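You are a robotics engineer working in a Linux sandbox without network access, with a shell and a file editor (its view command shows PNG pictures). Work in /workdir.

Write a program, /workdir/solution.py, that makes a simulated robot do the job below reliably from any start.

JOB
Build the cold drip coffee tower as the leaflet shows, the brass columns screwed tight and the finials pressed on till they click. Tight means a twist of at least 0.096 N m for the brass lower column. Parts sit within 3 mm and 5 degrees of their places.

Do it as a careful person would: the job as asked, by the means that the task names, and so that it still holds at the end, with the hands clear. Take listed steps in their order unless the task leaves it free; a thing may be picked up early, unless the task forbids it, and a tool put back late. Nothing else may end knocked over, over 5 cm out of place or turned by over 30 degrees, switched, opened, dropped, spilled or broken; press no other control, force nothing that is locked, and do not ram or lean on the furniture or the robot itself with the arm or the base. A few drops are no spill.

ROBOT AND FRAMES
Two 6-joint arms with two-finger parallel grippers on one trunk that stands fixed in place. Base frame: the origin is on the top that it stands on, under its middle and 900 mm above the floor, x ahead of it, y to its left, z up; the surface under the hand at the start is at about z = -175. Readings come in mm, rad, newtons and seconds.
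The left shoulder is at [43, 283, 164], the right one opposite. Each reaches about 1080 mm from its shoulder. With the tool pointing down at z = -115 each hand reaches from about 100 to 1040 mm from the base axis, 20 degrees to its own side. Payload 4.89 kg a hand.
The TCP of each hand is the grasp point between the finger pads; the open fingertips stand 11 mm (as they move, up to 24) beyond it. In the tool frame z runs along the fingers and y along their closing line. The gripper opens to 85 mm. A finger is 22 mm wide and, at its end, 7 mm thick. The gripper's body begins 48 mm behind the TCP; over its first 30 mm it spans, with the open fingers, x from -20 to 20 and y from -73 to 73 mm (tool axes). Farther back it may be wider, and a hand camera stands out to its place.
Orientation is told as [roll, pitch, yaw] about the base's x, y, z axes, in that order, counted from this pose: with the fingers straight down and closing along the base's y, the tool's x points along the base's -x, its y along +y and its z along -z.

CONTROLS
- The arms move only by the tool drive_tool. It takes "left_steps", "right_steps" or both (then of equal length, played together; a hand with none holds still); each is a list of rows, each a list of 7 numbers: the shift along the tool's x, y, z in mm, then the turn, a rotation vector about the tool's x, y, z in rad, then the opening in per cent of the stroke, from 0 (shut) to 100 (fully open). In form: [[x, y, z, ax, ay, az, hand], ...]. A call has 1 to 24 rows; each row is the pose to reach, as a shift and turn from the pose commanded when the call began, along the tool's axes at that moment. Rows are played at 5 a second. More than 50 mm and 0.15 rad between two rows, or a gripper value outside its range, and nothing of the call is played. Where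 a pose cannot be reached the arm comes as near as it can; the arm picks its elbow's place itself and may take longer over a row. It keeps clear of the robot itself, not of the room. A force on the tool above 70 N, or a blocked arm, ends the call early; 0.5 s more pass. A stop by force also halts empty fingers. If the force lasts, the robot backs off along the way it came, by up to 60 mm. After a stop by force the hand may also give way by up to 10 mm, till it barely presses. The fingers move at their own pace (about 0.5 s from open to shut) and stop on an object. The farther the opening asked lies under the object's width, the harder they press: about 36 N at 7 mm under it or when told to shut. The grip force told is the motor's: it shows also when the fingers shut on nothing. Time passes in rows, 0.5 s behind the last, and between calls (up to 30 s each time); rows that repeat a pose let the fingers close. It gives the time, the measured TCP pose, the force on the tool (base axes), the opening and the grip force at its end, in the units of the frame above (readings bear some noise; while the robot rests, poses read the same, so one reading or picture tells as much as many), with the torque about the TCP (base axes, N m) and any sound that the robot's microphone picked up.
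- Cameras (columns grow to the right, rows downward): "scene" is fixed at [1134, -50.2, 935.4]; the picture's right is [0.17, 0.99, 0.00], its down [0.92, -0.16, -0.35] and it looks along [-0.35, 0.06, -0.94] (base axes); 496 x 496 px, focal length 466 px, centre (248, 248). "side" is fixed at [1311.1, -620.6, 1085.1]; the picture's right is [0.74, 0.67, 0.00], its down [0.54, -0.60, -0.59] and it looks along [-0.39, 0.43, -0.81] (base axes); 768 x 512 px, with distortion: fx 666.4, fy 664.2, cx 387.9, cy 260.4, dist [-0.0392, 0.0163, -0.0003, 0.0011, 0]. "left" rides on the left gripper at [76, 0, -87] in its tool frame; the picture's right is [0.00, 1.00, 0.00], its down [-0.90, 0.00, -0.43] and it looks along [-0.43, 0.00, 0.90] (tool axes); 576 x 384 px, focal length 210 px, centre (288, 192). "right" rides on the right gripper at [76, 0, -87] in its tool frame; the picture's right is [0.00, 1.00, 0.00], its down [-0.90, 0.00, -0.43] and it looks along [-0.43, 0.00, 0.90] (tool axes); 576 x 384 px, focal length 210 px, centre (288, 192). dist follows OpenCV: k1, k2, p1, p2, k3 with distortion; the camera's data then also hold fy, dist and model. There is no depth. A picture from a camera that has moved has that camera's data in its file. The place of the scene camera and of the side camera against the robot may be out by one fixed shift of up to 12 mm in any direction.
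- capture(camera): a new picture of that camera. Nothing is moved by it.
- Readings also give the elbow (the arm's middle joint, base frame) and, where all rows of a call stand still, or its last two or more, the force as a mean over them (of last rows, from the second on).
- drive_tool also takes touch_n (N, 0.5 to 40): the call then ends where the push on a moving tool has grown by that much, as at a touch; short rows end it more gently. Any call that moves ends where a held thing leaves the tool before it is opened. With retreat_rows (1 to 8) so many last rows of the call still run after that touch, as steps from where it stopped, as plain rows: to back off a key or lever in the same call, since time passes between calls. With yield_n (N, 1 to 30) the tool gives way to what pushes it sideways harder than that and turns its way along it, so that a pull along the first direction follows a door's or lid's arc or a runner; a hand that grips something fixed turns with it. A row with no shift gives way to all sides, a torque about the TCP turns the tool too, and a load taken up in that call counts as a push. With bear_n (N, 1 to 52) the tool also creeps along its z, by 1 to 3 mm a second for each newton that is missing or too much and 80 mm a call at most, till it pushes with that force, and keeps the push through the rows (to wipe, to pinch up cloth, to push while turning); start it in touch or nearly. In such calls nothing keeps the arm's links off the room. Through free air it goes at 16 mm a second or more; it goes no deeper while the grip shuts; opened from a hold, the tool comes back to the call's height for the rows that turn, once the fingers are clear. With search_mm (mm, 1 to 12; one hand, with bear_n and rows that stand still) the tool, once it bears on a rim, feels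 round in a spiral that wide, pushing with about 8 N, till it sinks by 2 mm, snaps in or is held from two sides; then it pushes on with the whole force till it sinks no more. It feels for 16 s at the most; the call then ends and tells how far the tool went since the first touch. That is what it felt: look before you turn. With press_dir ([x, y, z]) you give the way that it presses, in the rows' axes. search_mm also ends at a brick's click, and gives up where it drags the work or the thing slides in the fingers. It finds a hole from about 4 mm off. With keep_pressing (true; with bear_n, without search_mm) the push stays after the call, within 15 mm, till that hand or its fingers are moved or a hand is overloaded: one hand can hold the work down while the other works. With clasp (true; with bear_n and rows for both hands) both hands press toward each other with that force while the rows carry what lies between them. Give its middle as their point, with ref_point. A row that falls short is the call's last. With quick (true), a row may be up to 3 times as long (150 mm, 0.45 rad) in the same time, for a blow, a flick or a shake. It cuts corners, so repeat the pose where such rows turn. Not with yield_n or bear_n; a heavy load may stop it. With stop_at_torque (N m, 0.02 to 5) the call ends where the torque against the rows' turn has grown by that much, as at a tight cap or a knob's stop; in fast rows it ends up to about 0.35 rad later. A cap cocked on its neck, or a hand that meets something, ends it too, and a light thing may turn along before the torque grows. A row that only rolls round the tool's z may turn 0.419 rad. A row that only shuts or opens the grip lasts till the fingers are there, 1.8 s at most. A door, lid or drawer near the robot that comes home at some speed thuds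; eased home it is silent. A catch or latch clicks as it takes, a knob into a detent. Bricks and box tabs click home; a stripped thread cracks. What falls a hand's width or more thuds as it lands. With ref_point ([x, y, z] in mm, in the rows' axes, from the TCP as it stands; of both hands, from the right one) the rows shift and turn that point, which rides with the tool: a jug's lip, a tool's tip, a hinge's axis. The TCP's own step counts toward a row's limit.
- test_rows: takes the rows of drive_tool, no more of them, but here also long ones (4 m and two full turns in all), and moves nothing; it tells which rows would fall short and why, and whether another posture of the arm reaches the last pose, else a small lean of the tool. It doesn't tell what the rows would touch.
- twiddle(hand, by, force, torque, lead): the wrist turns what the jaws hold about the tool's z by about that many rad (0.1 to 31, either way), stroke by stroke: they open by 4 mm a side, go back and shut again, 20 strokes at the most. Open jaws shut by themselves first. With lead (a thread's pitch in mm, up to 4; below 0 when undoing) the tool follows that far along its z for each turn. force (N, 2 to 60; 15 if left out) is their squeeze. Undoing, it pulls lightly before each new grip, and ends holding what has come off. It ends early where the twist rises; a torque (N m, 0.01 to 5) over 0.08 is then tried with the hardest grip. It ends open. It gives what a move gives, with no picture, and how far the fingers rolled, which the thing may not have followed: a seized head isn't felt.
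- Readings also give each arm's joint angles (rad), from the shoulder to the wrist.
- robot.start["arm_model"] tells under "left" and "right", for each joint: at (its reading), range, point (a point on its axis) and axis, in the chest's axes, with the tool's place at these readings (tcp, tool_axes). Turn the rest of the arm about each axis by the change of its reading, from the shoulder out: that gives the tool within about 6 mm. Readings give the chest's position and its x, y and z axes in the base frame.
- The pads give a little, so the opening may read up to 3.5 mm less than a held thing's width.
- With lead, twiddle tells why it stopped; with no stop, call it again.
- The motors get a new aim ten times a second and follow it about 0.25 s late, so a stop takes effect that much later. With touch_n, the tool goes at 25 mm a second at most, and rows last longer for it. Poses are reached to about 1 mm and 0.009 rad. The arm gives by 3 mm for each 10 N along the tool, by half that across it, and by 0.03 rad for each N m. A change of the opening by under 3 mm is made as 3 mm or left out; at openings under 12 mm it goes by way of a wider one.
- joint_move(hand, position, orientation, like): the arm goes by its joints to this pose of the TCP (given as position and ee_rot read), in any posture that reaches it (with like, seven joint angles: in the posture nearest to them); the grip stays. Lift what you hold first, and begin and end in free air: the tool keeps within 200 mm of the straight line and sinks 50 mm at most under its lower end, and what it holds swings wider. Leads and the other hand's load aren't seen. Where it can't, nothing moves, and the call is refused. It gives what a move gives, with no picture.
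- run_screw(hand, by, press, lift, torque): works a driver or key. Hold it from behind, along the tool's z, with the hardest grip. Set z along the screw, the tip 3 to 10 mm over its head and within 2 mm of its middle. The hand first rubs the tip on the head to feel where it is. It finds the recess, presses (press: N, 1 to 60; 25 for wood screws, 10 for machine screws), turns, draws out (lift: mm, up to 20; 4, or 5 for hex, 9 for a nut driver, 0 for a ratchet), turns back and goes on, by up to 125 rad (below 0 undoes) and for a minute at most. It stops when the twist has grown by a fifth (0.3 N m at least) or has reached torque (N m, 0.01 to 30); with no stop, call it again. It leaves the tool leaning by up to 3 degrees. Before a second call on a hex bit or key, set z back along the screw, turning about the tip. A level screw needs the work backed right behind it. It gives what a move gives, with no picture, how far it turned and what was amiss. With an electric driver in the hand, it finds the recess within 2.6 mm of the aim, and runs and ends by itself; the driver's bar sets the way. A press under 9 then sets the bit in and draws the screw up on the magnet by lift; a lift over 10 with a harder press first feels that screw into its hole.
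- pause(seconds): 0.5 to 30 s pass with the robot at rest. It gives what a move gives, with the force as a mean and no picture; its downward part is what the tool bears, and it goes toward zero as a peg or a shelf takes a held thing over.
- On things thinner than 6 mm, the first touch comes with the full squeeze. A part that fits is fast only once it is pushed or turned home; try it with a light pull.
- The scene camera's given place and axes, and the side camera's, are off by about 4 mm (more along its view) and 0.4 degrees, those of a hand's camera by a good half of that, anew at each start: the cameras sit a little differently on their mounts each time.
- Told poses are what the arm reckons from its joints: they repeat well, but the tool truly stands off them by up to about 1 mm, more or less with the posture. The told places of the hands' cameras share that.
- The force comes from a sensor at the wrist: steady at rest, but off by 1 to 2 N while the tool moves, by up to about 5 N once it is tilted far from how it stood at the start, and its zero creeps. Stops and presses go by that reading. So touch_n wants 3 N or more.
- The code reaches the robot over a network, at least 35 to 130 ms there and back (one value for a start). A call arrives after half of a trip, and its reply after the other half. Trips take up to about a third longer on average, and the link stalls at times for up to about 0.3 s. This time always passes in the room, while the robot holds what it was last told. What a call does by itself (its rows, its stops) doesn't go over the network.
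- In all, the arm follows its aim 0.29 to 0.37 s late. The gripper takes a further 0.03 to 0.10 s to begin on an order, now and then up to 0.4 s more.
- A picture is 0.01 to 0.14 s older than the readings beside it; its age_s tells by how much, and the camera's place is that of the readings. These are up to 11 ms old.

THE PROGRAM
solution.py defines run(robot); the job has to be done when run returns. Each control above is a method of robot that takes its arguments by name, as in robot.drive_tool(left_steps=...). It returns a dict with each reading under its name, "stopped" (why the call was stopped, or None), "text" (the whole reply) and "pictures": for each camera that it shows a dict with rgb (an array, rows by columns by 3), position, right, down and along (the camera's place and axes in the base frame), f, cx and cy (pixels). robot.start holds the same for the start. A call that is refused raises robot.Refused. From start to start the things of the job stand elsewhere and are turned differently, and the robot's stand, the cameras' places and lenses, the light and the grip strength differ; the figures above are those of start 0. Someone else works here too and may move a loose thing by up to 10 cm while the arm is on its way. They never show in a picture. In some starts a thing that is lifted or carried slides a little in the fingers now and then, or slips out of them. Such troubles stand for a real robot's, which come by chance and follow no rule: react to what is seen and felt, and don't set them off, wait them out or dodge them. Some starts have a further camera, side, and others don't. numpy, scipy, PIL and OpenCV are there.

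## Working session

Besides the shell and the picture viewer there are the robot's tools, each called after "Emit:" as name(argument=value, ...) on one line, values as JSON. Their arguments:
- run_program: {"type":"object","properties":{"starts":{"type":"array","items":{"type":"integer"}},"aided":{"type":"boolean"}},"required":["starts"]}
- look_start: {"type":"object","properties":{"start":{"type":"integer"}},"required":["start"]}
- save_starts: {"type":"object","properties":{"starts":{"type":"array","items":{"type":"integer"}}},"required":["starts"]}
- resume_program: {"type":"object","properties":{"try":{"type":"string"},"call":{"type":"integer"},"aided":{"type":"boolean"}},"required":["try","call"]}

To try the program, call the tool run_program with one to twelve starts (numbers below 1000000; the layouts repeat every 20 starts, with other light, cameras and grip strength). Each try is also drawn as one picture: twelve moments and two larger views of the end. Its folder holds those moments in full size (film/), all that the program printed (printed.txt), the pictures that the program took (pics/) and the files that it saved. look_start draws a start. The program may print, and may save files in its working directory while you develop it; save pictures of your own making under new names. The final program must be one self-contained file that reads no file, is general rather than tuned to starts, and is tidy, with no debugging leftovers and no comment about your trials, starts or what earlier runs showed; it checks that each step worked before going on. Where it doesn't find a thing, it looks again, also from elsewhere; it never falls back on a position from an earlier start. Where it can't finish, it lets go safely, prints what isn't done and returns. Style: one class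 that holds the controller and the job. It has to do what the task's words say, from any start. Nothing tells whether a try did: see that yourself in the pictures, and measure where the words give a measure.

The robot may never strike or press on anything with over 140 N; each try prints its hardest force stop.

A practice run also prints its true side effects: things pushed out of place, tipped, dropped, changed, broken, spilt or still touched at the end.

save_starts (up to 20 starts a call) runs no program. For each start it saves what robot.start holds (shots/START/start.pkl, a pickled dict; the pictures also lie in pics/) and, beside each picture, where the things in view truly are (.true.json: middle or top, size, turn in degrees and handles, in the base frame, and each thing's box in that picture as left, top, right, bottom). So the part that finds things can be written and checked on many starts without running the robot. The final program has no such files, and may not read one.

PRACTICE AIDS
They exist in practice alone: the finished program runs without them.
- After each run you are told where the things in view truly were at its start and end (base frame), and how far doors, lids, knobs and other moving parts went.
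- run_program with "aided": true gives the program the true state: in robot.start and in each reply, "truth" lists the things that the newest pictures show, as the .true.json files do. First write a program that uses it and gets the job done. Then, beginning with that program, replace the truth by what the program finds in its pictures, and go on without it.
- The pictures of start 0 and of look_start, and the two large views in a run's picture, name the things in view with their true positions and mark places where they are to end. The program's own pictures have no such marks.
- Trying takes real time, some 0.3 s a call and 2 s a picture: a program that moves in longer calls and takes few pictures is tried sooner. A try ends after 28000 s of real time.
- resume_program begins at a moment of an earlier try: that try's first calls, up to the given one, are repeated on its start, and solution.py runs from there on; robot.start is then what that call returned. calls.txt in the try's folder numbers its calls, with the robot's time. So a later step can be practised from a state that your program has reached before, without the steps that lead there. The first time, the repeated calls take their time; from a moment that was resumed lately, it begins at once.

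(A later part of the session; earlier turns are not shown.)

Emit:
run_program(starts=[235,236,237,238,239,241,242,243,244,245,246,247])

```text
start 235: the program ran to its end; ended at 1000 s after 399 calls; force stops 0; side effects: none; picture: runs/032_start235/film.png
truly, at the start (base frame, mm): coffee tower base middle [700.0, -113.0, -159.0], turned 71.0 degrees; small coffee carafe middle [632.0, 272.0, -138.0], turned 90.0 degrees; carafe funnel middle [750.0, -480.0, -161.0], turned 90.0 degrees; black upper column middle [675.0, -475.0, -122.0], turned 90.0 degrees; black upper column middle [675.0, -390.0, -122.0], turned 90.0 degrees; black upper column middle [675.0, -305.0, -122.0], turned 90.0 degrees; walnut tower shelf middle [646.0, 132.0, -155.0], turned 90.0 degrees; walnut tower shelf middle [792.0, 241.0, -155.0], turned 90.0 degrees; amber grounds cup middle [707.0, 272.0, -141.0], turned 90.0 degrees; white filter disc middle [820.0, -475.0, -155.0], turned 90.0 degrees; steel drip spreader middle [820.0, -390.0, -159.0], turned 90.0 degrees; blue water chamber middle [776.0, 101.0, -136.0], turned 90.0 degrees; red drip valve middle [849.0, 101.0, -149.0], turned 90.0 degrees; walnut chamber lid middle [820.0, -305.0, -158.0], turned 90.0 degrees; brass lower column middle [605.0, -475.0, -113.0], turned 90.0 degrees; brass lower column middle [605.0, -390.0, -113.0], turned 90.0 degrees
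truly, at the end (base frame, mm): coffee tower base middle [700.0, -113.0, -159.0], turned 70.0 degrees; small coffee carafe middle [701.0, -114.0, -122.0], turned 124.0 degrees; carafe funnel middle [700.0, -114.0, -88.0], turned 132.0 degrees; black upper column middle [745.0, -75.0, -3.0], turned 95.0 degrees; black upper column middle [710.0, -173.0, -3.0], turned 95.0 degrees; black upper column middle [643.0, -93.0, -3.0], turned 86.0 degrees; walnut tower shelf middle [686.0, -108.0, -56.0], turned 70.0 degrees; walnut tower shelf middle [685.0, -108.0, 32.0], turned 70.0 degrees; amber grounds cup middle [701.0, -113.0, -36.0], turned 90.0 degrees; white filter disc middle [701.0, -113.0, -32.0], turned 89.0 degrees; steel drip spreader middle [700.0, -114.0, -1.0], turned 90.0 degrees; blue water chamber middle [699.0, -113.0, 57.0], turned 90.0 degrees; red drip valve middle [700.0, -113.0, 62.0], turned 90.0 degrees; walnut chamber lid middle [700.0, -113.0, 99.0], turned 90.0 degrees; brass lower column middle [745.0, -75.0, -97.0], turned 95.0 degrees; brass lower column middle [710.0, -173.0, -97.0], turned 94.0 degrees
The tower is built.

start 236: the program ran to its end; ended at 909 s after 380 calls; force stops 0; side effects: none; picture: runs/032_start236/film.png
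truly, at the start (base frame, mm): coffee tower base middle [669.0, -132.0, -159.0], turned -167.0 degrees; small coffee carafe middle [613.0, 295.0, -138.0], turned 87.0 degrees; carafe funnel middle [750.0, -505.0, -161.0], turned 62.0 degrees; black upper column middle [675.0, -475.0, -122.0], turned 90.0 degrees; black upper column middle [675.0, -390.0, -122.0], turned 90.0 degrees; black upper column middle [675.0, -305.0, -122.0], turned 90.0 degrees; walnut tower shelf middle [620.0, 154.0, -155.0], turned 87.0 degrees; walnut tower shelf middle [771.0, 256.0, -155.0], turned 87.0 degrees; amber grounds cup middle [688.0, 291.0, -141.0], turned 87.0 degrees; white filter disc middle [820.0, -475.0, -155.0], turned 90.0 degrees; steel drip spreader middle [820.0, -390.0, -159.0], turned 90.0 degrees; blue water chamber middle [749.0, 117.0, -136.0], turned 87.0 degrees; red drip valve middle [822.0, 114.0, -149.0], turned 87.0 degrees; walnut chamber lid middle [820.0, -305.0, -158.0], turned 90.0 degrees; brass lower column middle [605.0, -475.0, -113.0], turned 90.0 degrees; brass lower column middle [605.0, -390.0, -113.0], turned 90.0 degrees
truly, at the end (base frame, mm): coffee tower base middle [668.0, -132.0, -159.0], turned -167.0 degrees; small coffee carafe middle [667.0, -132.0, -122.0], turned 73.0 degrees; carafe funnel middle [668.0, -132.0, -88.0], turned 158.0 degrees; black upper column middle [610.0, -115.0, -3.0], turned 77.0 degrees; black upper column middle [712.0, -92.0, -3.0], turned 87.0 degrees; black upper column middle [681.0, -191.0, -3.0], turned 100.0 degrees; walnut tower shelf middle [654.0, -127.0, -56.0], turned 73.0 degrees; walnut tower shelf middle [654.0, -128.0, 32.0], turned 73.0 degrees; amber grounds cup middle [668.0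, -132.0, -36.0], turned 88.0 degrees; white filter disc middle [669.0, -133.0, -32.0], turned 89.0 degrees; steel drip spreader middle [668.0, -132.0, -1.0], turned 89.0 degrees; blue water chamber middle [668.0, -133.0, 57.0], turned 88.0 degrees; red drip valve middle [669.0, -132.0, 62.0], turned 87.0 degrees; walnut chamber lid middle [669.0, -132.0, 99.0], turned 90.0 degrees; brass lower column middle [611.0, -115.0, -97.0], turned 97.0 degrees; brass lower column middle [712.0, -91.0, -97.0], turned 98.0 degrees
The tower is built.

start 237: the program ran to its end; ended at 911 s after 383 calls; force stops 0; side effects: none; picture: runs/032_start237/film.png
truly, at the start (base frame, mm): coffee tower base middle [770.0, -23.0, -159.0], turned -59.0 degrees; small coffee carafe middle [623.0, 334.0, -138.0], turned 88.0 degrees; carafe funnel middle [750.0, -430.0, -161.0], turned 90.0 degrees; black upper column middle [675.0, -425.0, -122.0], turned 90.0 degrees; black upper column middle [675.0, -340.0, -122.0], turned 90.0 degrees; black upper column middle [675.0, -255.0, -122.0], turned 90.0 degrees; walnut tower shelf middle [632.0, 194.0, -155.0], turned 88.0 degrees; walnut tower shelf middle [781.0, 298.0, -155.0], turned 88.0 degrees; amber grounds cup middle [698.0, 332.0, -141.0], turned 88.0 degrees; white filter disc middle [820.0, -425.0, -155.0], turned 90.0 degrees; steel drip spreader middle [820.0, -340.0, -159.0], turned 90.0 degrees; blue water chamber middle [761.0, 159.0, -136.0], turned 88.0 degrees; red drip valve middle [834.0, 156.0, -149.0], turned 88.0 degrees; walnut chamber lid middle [820.0, -255.0, -158.0], turned 90.0 degrees; brass lower column middle [605.0, -425.0, -113.0], turned 90.0 degrees; brass lower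 column middle [605.0, -340.0, -113.0], turned 90.0 degrees
truly, at the end (base frame, mm): coffee tower base middle [771.0, -24.0, -159.0], turned -59.0 degrees; small coffee carafe middle [770.0, -24.0, -122.0], turned 119.0 degrees; carafe funnel middle [770.0, -24.0, -88.0], turned 122.0 degrees; black upper column middle [772.0, -84.0, -3.0], turned 90.0 degrees; black upper column middle [718.0, 5.0, -3.0], turned 91.0 degrees; black upper column middle [822.0, 7.0, -3.0], turned 89.0 degrees; walnut tower shelf middle [757.0, -16.0, -56.0], turned 62.0 degrees; walnut tower shelf middle [758.0, -16.0, 32.0], turned 61.0 degrees; amber grounds cup middle [771.0, -24.0, -36.0], turned 89.0 degrees; white filter disc middle [771.0, -24.0, -32.0], turned 90.0 degrees; steel drip spreader middle [771.0, -24.0, -1.0], turned 90.0 degrees; blue water chamber middle [771.0, -24.0, 57.0], turned 88.0 degrees; red drip valve middle [772.0, -24.0, 62.0], turned 88.0 degrees; walnut chamber lid middle [771.0, -24.0, 99.0], turned 90.0 degrees; brass lower column middle [772.0, -84.0, -97.0], turned 96.0 degrees; brass lower column middle [718.0, 5.0, -97.0], turned 94.0 degrees
The tower is built.

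start 238: the program ran to its end; ended at 1000 s after 413 calls; force stops 0; side effects: none; picture: runs/032_start238/film.png
truly, at the start (base frame, mm): coffee tower base middle [758.0, -55.0, -159.0], turned 37.0 degrees; small coffee carafe middle [627.0, 328.0, -138.0], turned 87.0 degrees; carafe funnel middle [750.0, -430.0, -161.0], turned 90.0 degrees; black upper column middle [675.0, -425.0, -122.0], turned 90.0 degrees; black upper column middle [675.0, -340.0, -122.0], turned 90.0 degrees; black upper column middle [675.0, -255.0, -122.0], turned 90.0 degrees; walnut tower shelf middle [634.0, 188.0, -155.0], turned 87.0 degrees; walnut tower shelf middle [785.0, 290.0, -155.0], turned 87.0 degrees; amber grounds cup middle [702.0, 324.0, -141.0], turned 87.0 degrees; white filter disc middle [820.0, -425.0, -155.0], turned 90.0 degrees; steel drip spreader middle [820.0, -340.0, -159.0], turned 90.0 degrees; blue water chamber middle [763.0, 151.0, -136.0], turned 87.0 degrees; red drip valve middle [835.0, 147.0, -149.0], turned 87.0 degrees; walnut chamber lid middle [820.0, -255.0, -158.0], turned 90.0 degrees; brass lower column middle [605.0, -425.0, -113.0], turned 90.0 degrees; brass lower column middle [605.0, -340.0, -113.0], turned 90.0 degrees
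truly, at the end (base frame, mm): coffee tower base middle [758.0, -56.0, -159.0], turned 36.0 degrees; small coffee carafe middle [757.0, -55.0, -122.0], turned 93.0 degrees; carafe funnel middle [757.0, -56.0, -88.0], turned 79.0 degrees; black upper column middle [818.0, -49.0, -3.0], turned 90.0 degrees; black upper column middle [734.0, -111.0, -3.0], turned 75.0 degrees; black upper column middle [722.0, -8.0, -3.0], turned 70.0 degrees; walnut tower shelf middle [749.0, -43.0, -56.0], turned 37.0 degrees; walnut tower shelf middle [750.0, -43.0, 32.0], turned 36.0 degrees; amber grounds cup middle [758.0, -55.0, -36.0], turned 88.0 degrees; white filter disc middle [759.0, -56.0, -32.0], turned 90.0 degrees; steel drip spreader middle [759.0, -55.0, -1.0], turned 90.0 degrees; blue water chamber middle [760.0, -55.0, 57.0], turned 88.0 degrees; red drip valve middle [760.0, -55.0, 62.0], turned 86.0 degrees; walnut chamber lid middle [760.0, -56.0, 99.0], turned 90.0 degrees; brass lower column middle [818.0, -49.0, -97.0], turned 94.0 degrees; brass lower column middle [734.0, -111.0, -97.0], turned 97.0 degrees
The tower is built.

start 239: the program ran to its end; ended at 1196 s after 472 calls; force stops 0; side effects: none; picture: runs/032_start239/film.png
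truly, at the start (base frame, mm): coffee tower base middle [769.0, -95.0, -159.0], turned 89.0 degrees; small coffee carafe middle [632.0, 344.0, -138.0], turned 86.0 degrees; carafe funnel middle [727.0, -426.0, -161.0], turned -87.0 degrees; black upper column middle [675.0, -425.0, -122.0], turned 90.0 degrees; black upper column middle [675.0, -340.0, -122.0], turned 90.0 degrees; black upper column middle [675.0, -255.0, -122.0], turned 90.0 degrees; walnut tower shelf middle [637.0, 203.0, -155.0], turned 86.0 degrees; walnut tower shelf middle [789.0, 303.0, -155.0], turned 86.0 degrees; amber grounds cup middle [707.0, 339.0, -141.0], turned 86.0 degrees; white filter disc middle [820.0, -425.0, -155.0], turned 90.0 degrees; steel drip spreader middle [820.0, -340.0, -159.0], turned 90.0 degrees; blue water chamber middle [765.0, 165.0, -136.0], turned 86.0 degrees; red drip valve middle [838.0, 160.0, -149.0], turned 86.0 degrees; walnut chamber lid middle [820.0, -255.0, -158.0], turned 90.0 degrees; brass lower column middle [605.0, -425.0, -113.0], turned 90.0 degrees; brass lower column middle [605.0, -340.0, -113.0], turned 90.0 degrees
truly, at the end (base frame, mm): coffee tower base middle [770.0, -94.0, -159.0], turned 90.0 degrees; small coffee carafe middle [770.0, -94.0, -122.0], turned 87.0 degrees; carafe funnel middle [770.0, -94.0, -88.0], turned -121.0 degrees; black upper column middle [800.0, -42.0, -3.0], turned 110.0 degrees; black upper column middle [800.0, -146.0, -3.0], turned 65.0 degrees; black upper column middle [710.0, -93.0, -3.0], turned 89.0 degrees; walnut tower shelf middle [755.0, -93.0, -56.0], turned 90.0 degrees; walnut tower shelf middle [755.0, -94.0, 32.0], turned 89.0 degrees; amber grounds cup middle [770.0, -93.0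, -36.0], turned 88.0 degrees; white filter disc middle [770.0, -93.0, -32.0], turned 90.0 degrees; steel drip spreader middle [770.0, -93.0, -1.0], turned 90.0 degrees; blue water chamber middle [771.0, -93.0, 57.0], turned 87.0 degrees; red drip valve middle [771.0, -94.0, 62.0], turned 85.0 degrees; walnut chamber lid middle [770.0, -93.0, 99.0], turned 90.0 degrees; brass lower column middle [800.0, -42.0, -97.0], turned 97.0 degrees; brass lower column middle [799.0, -146.0, -97.0], turned 97.0 degrees
The tower is built.

start 241: the program ran to its end; ended at 985 s after 408 calls; force stops 0; side effects: none; picture: runs/032_start241/film.png
truly, at the start (base frame, mm): coffee tower base middle [684.0, -48.0, -159.0], turned -22.0 degrees; small coffee carafe middle [611.0, 328.0, -138.0], turned 88.0 degrees; carafe funnel middle [729.0, -420.0, -161.0], turned 137.0 degrees; black upper column middle [675.0, -425.0, -122.0], turned 90.0 degrees; black upper column middle [675.0, -340.0, -122.0], turned 90.0 degrees; black upper column middle [675.0, -255.0, -122.0], turned 90.0 degrees; walnut tower shelf middle [622.0, 188.0, -155.0], turned 88.0 degrees; walnut tower shelf middle [770.0, 293.0, -155.0], turned 88.0 degrees; amber grounds cup middle [686.0, 326.0, -141.0], turned 88.0 degrees; white filter disc middle [820.0, -425.0, -155.0], turned 90.0 degrees; steel drip spreader middle [820.0, -340.0, -159.0], turned 90.0 degrees; blue water chamber middle [751.0, 154.0, -136.0], turned 88.0 degrees; red drip valve middle [824.0, 151.0, -149.0], turned 88.0 degrees; walnut chamber lid middle [820.0, -255.0, -158.0], turned 90.0 degrees; brass lower column middle [605.0, -425.0, -113.0], turned 90.0 degrees; brass lower column middle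 [605.0, -340.0, -113.0], turned 90.0 degrees
truly, at the end (base frame, mm): coffee tower base middle [684.0, -49.0, -159.0], turned -23.0 degrees; small coffee carafe middle [684.0, -49.0, -122.0], turned 99.0 degrees; carafe funnel middle [684.0, -49.0, -88.0], turned 117.0 degrees; black upper column middle [720.0, -97.0, -3.0], turned 71.0 degrees; black upper column middle [624.0, -56.0, -3.0], turned 90.0 degrees; black upper column middle [707.0, 6.0, -3.0], turned 70.0 degrees; walnut tower shelf middle [669.0, -51.0, -56.0], turned 97.0 degrees; walnut tower shelf middle [669.0, -51.0, 32.0], turned 97.0 degrees; amber grounds cup middle [684.0, -49.0, -36.0], turned 89.0 degrees; white filter disc middle [684.0, -48.0, -32.0], turned 91.0 degrees; steel drip spreader middle [684.0, -49.0, -1.0], turned 89.0 degrees; blue water chamber middle [685.0, -49.0, 57.0], turned 89.0 degrees; red drip valve middle [685.0, -49.0, 62.0], turned 88.0 degrees; walnut chamber lid middle [684.0, -48.0, 99.0], turned 90.0 degrees; brass lower column middle [720.0, -97.0, -97.0], turned 96.0 degrees; brass lower column middle [624.0, -56.0, -97.0], turned 95.0 degrees
The tower is built.

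start 242: the program ran to its end; ended at 872 s after 380 calls; force stops 0; side effects: none; picture: runs/032_start242/film.png
truly, at the start (base frame, mm): coffee tower base middle [715.0, -118.0, -159.0], turned 165.0 degrees; small coffee carafe middle [648.0, 239.0, -138.0], turned 88.0 degrees; carafe funnel middle [732.0, -552.0, -161.0], turned 94.0 degrees; black upper column middle [675.0, -525.0, -122.0], turned 90.0 degrees; black upper column middle [675.0, -440.0, -122.0], turned 90.0 degrees; black upper column middle [675.0, -355.0, -122.0], turned 90.0 degrees; walnut tower shelf middle [659.0, 99.0, -155.0], turned 88.0 degrees; walnut tower shelf middle [807.0, 205.0, -155.0], turned 88.0 degrees; amber grounds cup middle [723.0, 237.0, -141.0], turned 88.0 degrees; white filter disc middle [820.0, -525.0, -155.0], turned 90.0 degrees; steel drip spreader middle [820.0, -440.0, -159.0], turned 90.0 degrees; blue water chamber middle [788.0, 65.0, -136.0], turned 88.0 degrees; red drip valve middle [861.0, 63.0, -149.0], turned 88.0 degrees; walnut chamber lid middle [820.0, -355.0, -158.0], turned 90.0 degrees; brass lower column middle [605.0, -525.0, -113.0], turned 90.0 degrees; brass lower column middle [605.0, -440.0, -113.0], turned 90.0 degrees
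truly, at the end (base frame, mm): coffee tower base middle [716.0, -119.0, -159.0], turned 166.0 degrees; small coffee carafe middle [717.0, -119.0, -122.0], turned 104.0 degrees; carafe funnel middle [716.0, -119.0, -88.0], turned 92.0 degrees; black upper column middle [673.0, -77.0, -3.0], turned 80.0 degrees; black upper column middle [774.0, -103.0, -3.0], turned 91.0 degrees; black upper column middle [701.0, -177.0, -3.0], turned 80.0 degrees; walnut tower shelf middle [705.0, -108.0, -56.0], turned 46.0 degrees; walnut tower shelf middle [705.0, -108.0, 32.0], turned 46.0 degrees; amber grounds cup middle [716.0, -119.0, -36.0], turned 89.0 degrees; white filter disc middle [716.0, -119.0, -32.0], turned 91.0 degrees; steel drip spreader middle [716.0, -119.0, -1.0], turned 89.0 degrees; blue water chamber middle [716.0, -119.0, 57.0], turned 89.0 degrees; red drip valve middle [717.0, -119.0, 62.0], turned 88.0 degrees; walnut chamber lid middle [717.0, -120.0, 99.0], turned 90.0 degrees; brass lower column middle [673.0, -77.0, -97.0], turned 96.0 degrees; brass lower column middle [774.0, -103.0, -97.0], turned 96.0 degrees
The tower is built.

start 243: the program ran to its end; ended at 1067 s after 427 calls; force stops 0; side effects: none; picture: runs/032_start243/film.png
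truly, at the start (base frame, mm): coffee tower base middle [659.0, -76.0, -159.0], turned 105.0 degrees; small coffee carafe middle [650.0, 345.0, -138.0], turned 85.0 degrees; carafe funnel middle [750.0, -430.0, -161.0], turned 90.0 degrees; black upper column middle [675.0, -425.0, -122.0], turned 90.0 degrees; black upper column middle [675.0, -340.0, -122.0], turned 90.0 degrees; black upper column middle [675.0, -255.0, -122.0], turned 90.0 degrees; walnut tower shelf middle [652.0, 205.0, -155.0], turned 85.0 degrees; walnut tower shelf middle [807.0, 301.0, -155.0], turned 85.0 degrees; amber grounds cup middle [725.0, 339.0, -141.0], turned 85.0 degrees; white filter disc middle [820.0, -425.0, -155.0], turned 90.0 degrees; steel drip spreader middle [820.0, -340.0, -159.0], turned 90.0 degrees; blue water chamber middle [779.0, 163.0, -136.0], turned 85.0 degrees; red drip valve middle [852.0, 156.0, -149.0], turned 85.0 degrees; walnut chamber lid middle [820.0, -255.0, -158.0], turned 90.0 degrees; brass lower column middle [605.0, -425.0, -113.0], turned 90.0 degrees; brass lower column middle [605.0, -340.0, -113.0], turned 90.0 degrees
truly, at the end (base frame, mm): coffee tower base middle [659.0, -76.0, -159.0], turned 105.0 degrees; small coffee carafe middle [658.0, -76.0, -122.0], turned 105.0 degrees; carafe funnel middle [660.0, -76.0, -88.0], turned 104.0 degrees; black upper column middle [674.0, -18.0, -3.0], turned 80.0 degrees; black upper column middle [702.0, -119.0, -3.0], turned 81.0 degrees; black upper column middle [601.0, -92.0, -3.0], turned 90.0 degrees; walnut tower shelf middle [644.0, -80.0, -56.0], turned 105.0 degrees; walnut tower shelf middle [645.0, -80.0, 32.0], turned 105.0 degrees; amber grounds cup middle [659.0,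 -76.0, -36.0], turned 86.0 degrees; white filter disc middle [659.0, -76.0, -32.0], turned 91.0 degrees; steel drip spreader middle [659.0, -77.0, -1.0], turned 95.0 degrees; blue water chamber middle [660.0, -76.0, 57.0], turned 86.0 degrees; red drip valve middle [660.0, -76.0, 62.0], turned 84.0 degrees; walnut chamber lid middle [659.0, -76.0, 99.0], turned 90.0 degrees; brass lower column middle [675.0, -18.0, -97.0], turned 96.0 degrees; brass lower column middle [701.0, -119.0, -97.0], turned 96.0 degrees
The tower is built.

start 244: the program ran to its end; ended at 886 s after 395 calls; force stops 0; side effects: none; picture: runs/032_start244/film.png
truly, at the start (base frame, mm): coffee tower base middle [730.0, -69.0, -159.0], turned 106.0 degrees; small coffee carafe middle [622.0, 329.0, -138.0], turned 91.0 degrees; carafe funnel middle [752.0, -451.0, -161.0], turned 75.0 degrees; black upper column middle [675.0, -425.0, -122.0], turned 90.0 degrees; black upper column middle [675.0, -340.0, -122.0], turned 90.0 degrees; black upper column middle [675.0, -255.0, -122.0], turned 90.0 degrees; walnut tower shelf middle [639.0, 189.0, -155.0], turned 91.0 degrees; walnut tower shelf middle [783.0, 301.0, -155.0], turned 91.0 degrees; amber grounds cup middle [697.0, 330.0, -141.0], turned 91.0 degrees; white filter disc middle [820.0, -425.0, -155.0], turned 90.0 degrees; steel drip spreader middle [820.0, -340.0, -159.0], turned 90.0 degrees; blue water chamber middle [770.0, 161.0, -136.0], turned 91.0 degrees; red drip valve middle [843.0, 162.0, -149.0], turned 91.0 degrees; walnut chamber lid middle [820.0, -255.0, -158.0], turned 90.0 degrees; brass lower column middle [605.0, -425.0, -113.0], turned 90.0 degrees; brass lower column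 middle [605.0, -340.0, -113.0], turned 90.0 degrees
truly, at the end (base frame, mm): coffee tower base middle [730.0, -70.0, -159.0], turned 107.0 degrees; small coffee carafe middle [730.0, -70.0, -122.0], turned 105.0 degrees; carafe funnel middle [730.0, -70.0, -88.0], turned 84.0 degrees; black upper column middle [744.0, -12.0, -3.0], turned 80.0 degrees; black upper column middle [774.0, -111.0, -3.0], turned 80.0 degrees; black upper column middle [673.0, -87.0, -3.0], turned 90.0 degrees; walnut tower shelf middle [716.0, -74.0, -56.0], turned 107.0 degrees; walnut tower shelf middle [716.0, -75.0, 32.0], turned 107.0 degrees; amber grounds cup middle [731.0, -70.0, -36.0], turned 90.0 degrees; white filter disc middle [730.0, -71.0, -32.0], turned 90.0 degrees; steel drip spreader middle [731.0, -71.0, -1.0], turned 90.0 degrees; blue water chamber middle [730.0, -71.0, 57.0], turned 90.0 degrees; red drip valve middle [731.0, -71.0, 62.0], turned 91.0 degrees; walnut chamber lid middle [731.0, -71.0, 99.0], turned 90.0 degrees; brass lower column middle [744.0, -12.0, -97.0], turned 96.0 degrees; brass lower column middle [774.0, -111.0, -97.0], turned 98.0 degrees
The tower is built.

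start 245: the program ran to its end; ended at 2266 s after 712 calls; force stops 0; side effects: none; picture: runs/032_start245/film.png
truly, at the start (base frame, mm): coffee tower base middle [779.0, -84.0, -159.0], turned -79.0 degrees; small coffee carafe middle [616.0, 337.0, -138.0], turned 85.0 degrees; carafe funnel middle [754.0, -431.0, -161.0], turned 92.0 degrees; black upper column middle [679.0, -429.0, -122.0], turned 92.0 degrees; black upper column middle [676.0, -344.0, -122.0], turned 92.0 degrees; black upper column middle [673.0, -259.0, -122.0], turned 92.0 degrees; walnut tower shelf middle [618.0, 196.0, -155.0], turned 85.0 degrees; walnut tower shelf middle [772.0, 293.0, -155.0], turned 85.0 degrees; amber grounds cup middle [691.0, 330.0, -141.0], turned 85.0 degrees; white filter disc middle [824.0, -424.0, -155.0], turned 92.0 degrees; steel drip spreader middle [821.0, -339.0, -159.0], turned 92.0 degrees; blue water chamber middle [745.0, 154.0, -136.0], turned 85.0 degrees; red drip valve middle [818.0, 148.0, -149.0], turned 85.0 degrees; walnut chamber lid middle [818.0, -254.0, -158.0], turned 92.0 degrees; brass lower column middle [609.0, -431.0, -113.0], turned 92.0 degrees; brass lower column middle [606.0, -346.0, -113.0], turned 92.0 degrees
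truly, at the end (base frame, mm): coffee tower base middle [779.0, -84.0, -159.0], turned -79.0 degrees; small coffee carafe middle [779.0, -85.0, -122.0], turned 95.0 degrees; carafe funnel middle [779.0, -85.0, -88.0], turned 160.0 degrees; black upper column middle [760.0, -141.0, -3.0], turned 77.0 degrees; black upper column middle [740.0, -39.0, -3.0], turned 89.0 degrees; black upper column middle [838.0, -73.0, -3.0], turned 92.0 degrees; walnut tower shelf middle [769.0, -72.0, -56.0], turned 41.0 degrees; walnut tower shelf middle [735.0, -31.0, -72.0], turned 36.0 degrees; amber grounds cup middle [779.0, -85.0, -36.0], turned 86.0 degrees; white filter disc middle [780.0, -84.0, -32.0], turned 92.0 degrees; steel drip spreader middle [779.0, -85.0, -1.0], turned 91.0 degrees; blue water chamber middle [745.0, 154.0, -136.0], turned 85.0 degrees; red drip valve middle [818.0, 148.0, -149.0], turned 85.0 degrees; walnut chamber lid middle [818.0, -254.0, -158.0], turned 92.0 degrees; brass lower column middle [760.0, -141.0, -97.0], turned 101.0 degrees; brass lower column middle [740.0, -39.0, -97.0], turned 101.0 degrees
Stopped: the shelf is not to be found. Not fitted: shelf, finial, finial, finial, chamber, valve, lid

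start 246: the program ran to its end; ended at 1920 s after 606 calls; force stops 0; side effects: none; picture: runs/032_start246/film.png
truly, at the start (base frame, mm): coffee tower base middle [757.0, -57.0, -159.0], turned 127.0 degrees; small coffee carafe middle [617.0, 346.0, -138.0], turned 90.0 degrees; carafe funnel middle [728.0, -373.0, -161.0], turned 120.0 degrees; black upper column middle [675.0, -425.0, -122.0], turned 90.0 degrees; black upper column middle [675.0, -340.0, -122.0], turned 90.0 degrees; black upper column middle [675.0, -255.0, -122.0], turned 90.0 degrees; walnut tower shelf middle [632.0, 206.0, -155.0], turned 90.0 degrees; walnut tower shelf middle [777.0, 315.0, -155.0], turned 90.0 degrees; amber grounds cup middle [692.0, 345.0, -141.0], turned 90.0 degrees; white filter disc middle [820.0, -425.0, -155.0], turned 90.0 degrees; steel drip spreader middle [820.0, -340.0, -159.0], turned 90.0 degrees; blue water chamber middle [762.0, 175.0, -136.0], turned 90.0 degrees; red drip valve middle [835.0, 175.0, -149.0], turned 90.0 degrees; walnut chamber lid middle [820.0, -255.0, -158.0], turned 90.0 degrees; brass lower column middle [605.0, -425.0, -113.0], turned 90.0 degrees; brass lower column middle [605.0, -340.0, -113.0], turned 90.0 degrees
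truly, at the end (base frame, mm): coffee tower base middle [757.0, -57.0, -159.0], turned 126.0 degrees; small coffee carafe middle [757.0, -57.0, -122.0], turned 65.0 degrees; carafe funnel middle [757.0, -57.0, -88.0], turned 90.0 degrees; black upper column middle [675.0, -425.0, -122.0], turned 90.0 degrees; black upper column middle [675.0, -340.0, -122.0], turned 90.0 degrees; black upper column middle [709.0, -92.0, -3.0], turned 95.0 degrees; walnut tower shelf middle [756.0, -42.0, -56.0], turned 6.0 degrees; walnut tower shelf middle [777.0, 315.0, -155.0], turned 90.0 degrees; amber grounds cup middle [574.0, -54.0, -148.0], turned 108.0 degrees; white filter disc middle [541.0, -68.0, -161.0], turned 118.0 degrees; steel drip spreader middle [758.0, -56.0, -40.0], turned 44.0 degrees; blue water chamber middle [763.0, 175.0, -136.0], turned 90.0 degrees; red drip valve middle [836.0, 175.0, -149.0], turned 90.0 degrees; walnut chamber lid middle [820.0, -255.0, -158.0], turned 90.0 degrees; brass lower column middle [750.0, 3.0, -97.0], turned 98.0 degrees; brass lower column middle [812.0, -81.0, -97.0], turned 97.0 degrees
Stopped: the spreader is not to be found. Not fitted: spreader, black column, black column, shelf, finial, finial, finial, chamber, valve, lid

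start 247: the program ran to its end; ended at 961 s after 405 calls; force stops 0; side effects: none; picture: runs/032_start247/film.png
truly, at the start (base frame, mm): coffee tower base middle [748.0, -54.0, -159.0], turned 54.0 degrees; small coffee carafe middle [632.0, 342.0, -138.0], turned 90.0 degrees; carafe funnel middle [743.0, -451.0, -161.0], turned 151.0 degrees; black upper column middle [675.0, -425.0, -122.0], turned 90.0 degrees; black upper column middle [675.0, -340.0, -122.0], turned 90.0 degrees; black upper column middle [675.0, -255.0, -122.0], turned 90.0 degrees; walnut tower shelf middle [647.0, 202.0, -155.0], turned 90.0 degrees; walnut tower shelf middle [792.0, 313.0, -155.0], turned 90.0 degrees; amber grounds cup middle [707.0, 343.0, -141.0], turned 90.0 degrees; white filter disc middle [820.0, -425.0, -155.0], turned 90.0 degrees; steel drip spreader middle [820.0, -340.0, -159.0], turned 90.0 degrees; blue water chamber middle [777.0, 173.0, -136.0], turned 90.0 degrees; red drip valve middle [850.0, 173.0, -149.0], turned 90.0 degrees; walnut chamber lid middle [820.0, -255.0, -158.0], turned 90.0 degrees; brass lower column middle [605.0, -425.0, -113.0], turned 90.0 degrees; brass lower column middle [605.0, -340.0, -113.0], turned 90.0 degrees
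truly, at the end (base frame, mm): coffee tower base middle [748.0, -53.0, -159.0], turned 54.0 degrees; small coffee carafe middle [747.0, -54.0, -122.0], turned 110.0 degrees; carafe funnel middle [748.0, -55.0, -88.0], turned 172.0 degrees; black upper column middle [802.0, -29.0, -3.0], turned 90.0 degrees; black upper column middle [742.0, -113.0, -3.0], turned 89.0 degrees; black upper column middle [700.0, -18.0, -3.0], turned 90.0 degrees; walnut tower shelf middle [746.0, -69.0, -56.0], turned 174.0 degrees; walnut tower shelf middle [747.0, -68.0, 32.0], turned 174.0 degrees; amber grounds cup middle [748.0, -53.0, -36.0], turned 90.0 degrees; white filter disc middle [748.0, -53.0, -32.0], turned 90.0 degrees; steel drip spreader middle [748.0, -54.0, -1.0], turned 90.0 degrees; blue water chamber middle [749.0, -52.0, 57.0], turned 90.0 degrees; red drip valve middle [750.0, -52.0, 62.0], turned 90.0 degrees; walnut chamber lid middle [749.0, -53.0, 99.0], turned 90.0 degrees; brass lower column middle [803.0, -29.0, -97.0], turned 102.0 degrees; brass lower column middle [742.0, -113.0, -97.0], turned 96.0 degrees
The tower is built.
```

```bash
cd /workdir && for s in 245 246; do ls runs/032_start$s; ls runs/032_start$s/pics | wc -l; cat runs/032_start$s/printed.txt; done; cp solution.py /tmp/final_b.py
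```

```text
calls.txt
film
film.png
pics
printed.txt
solution.py
568
Stopped: the shelf is not to be found. Not fitted: shelf, finial, finial, finial, chamber, valve, lid
calls.txt
film
film.png
pics
printed.txt
solution.py
448
Stopped: the spreader is not to be found. Not fitted: spreader, black column, black column, shelf, finial, finial, finial, chamber, valve, lid
```

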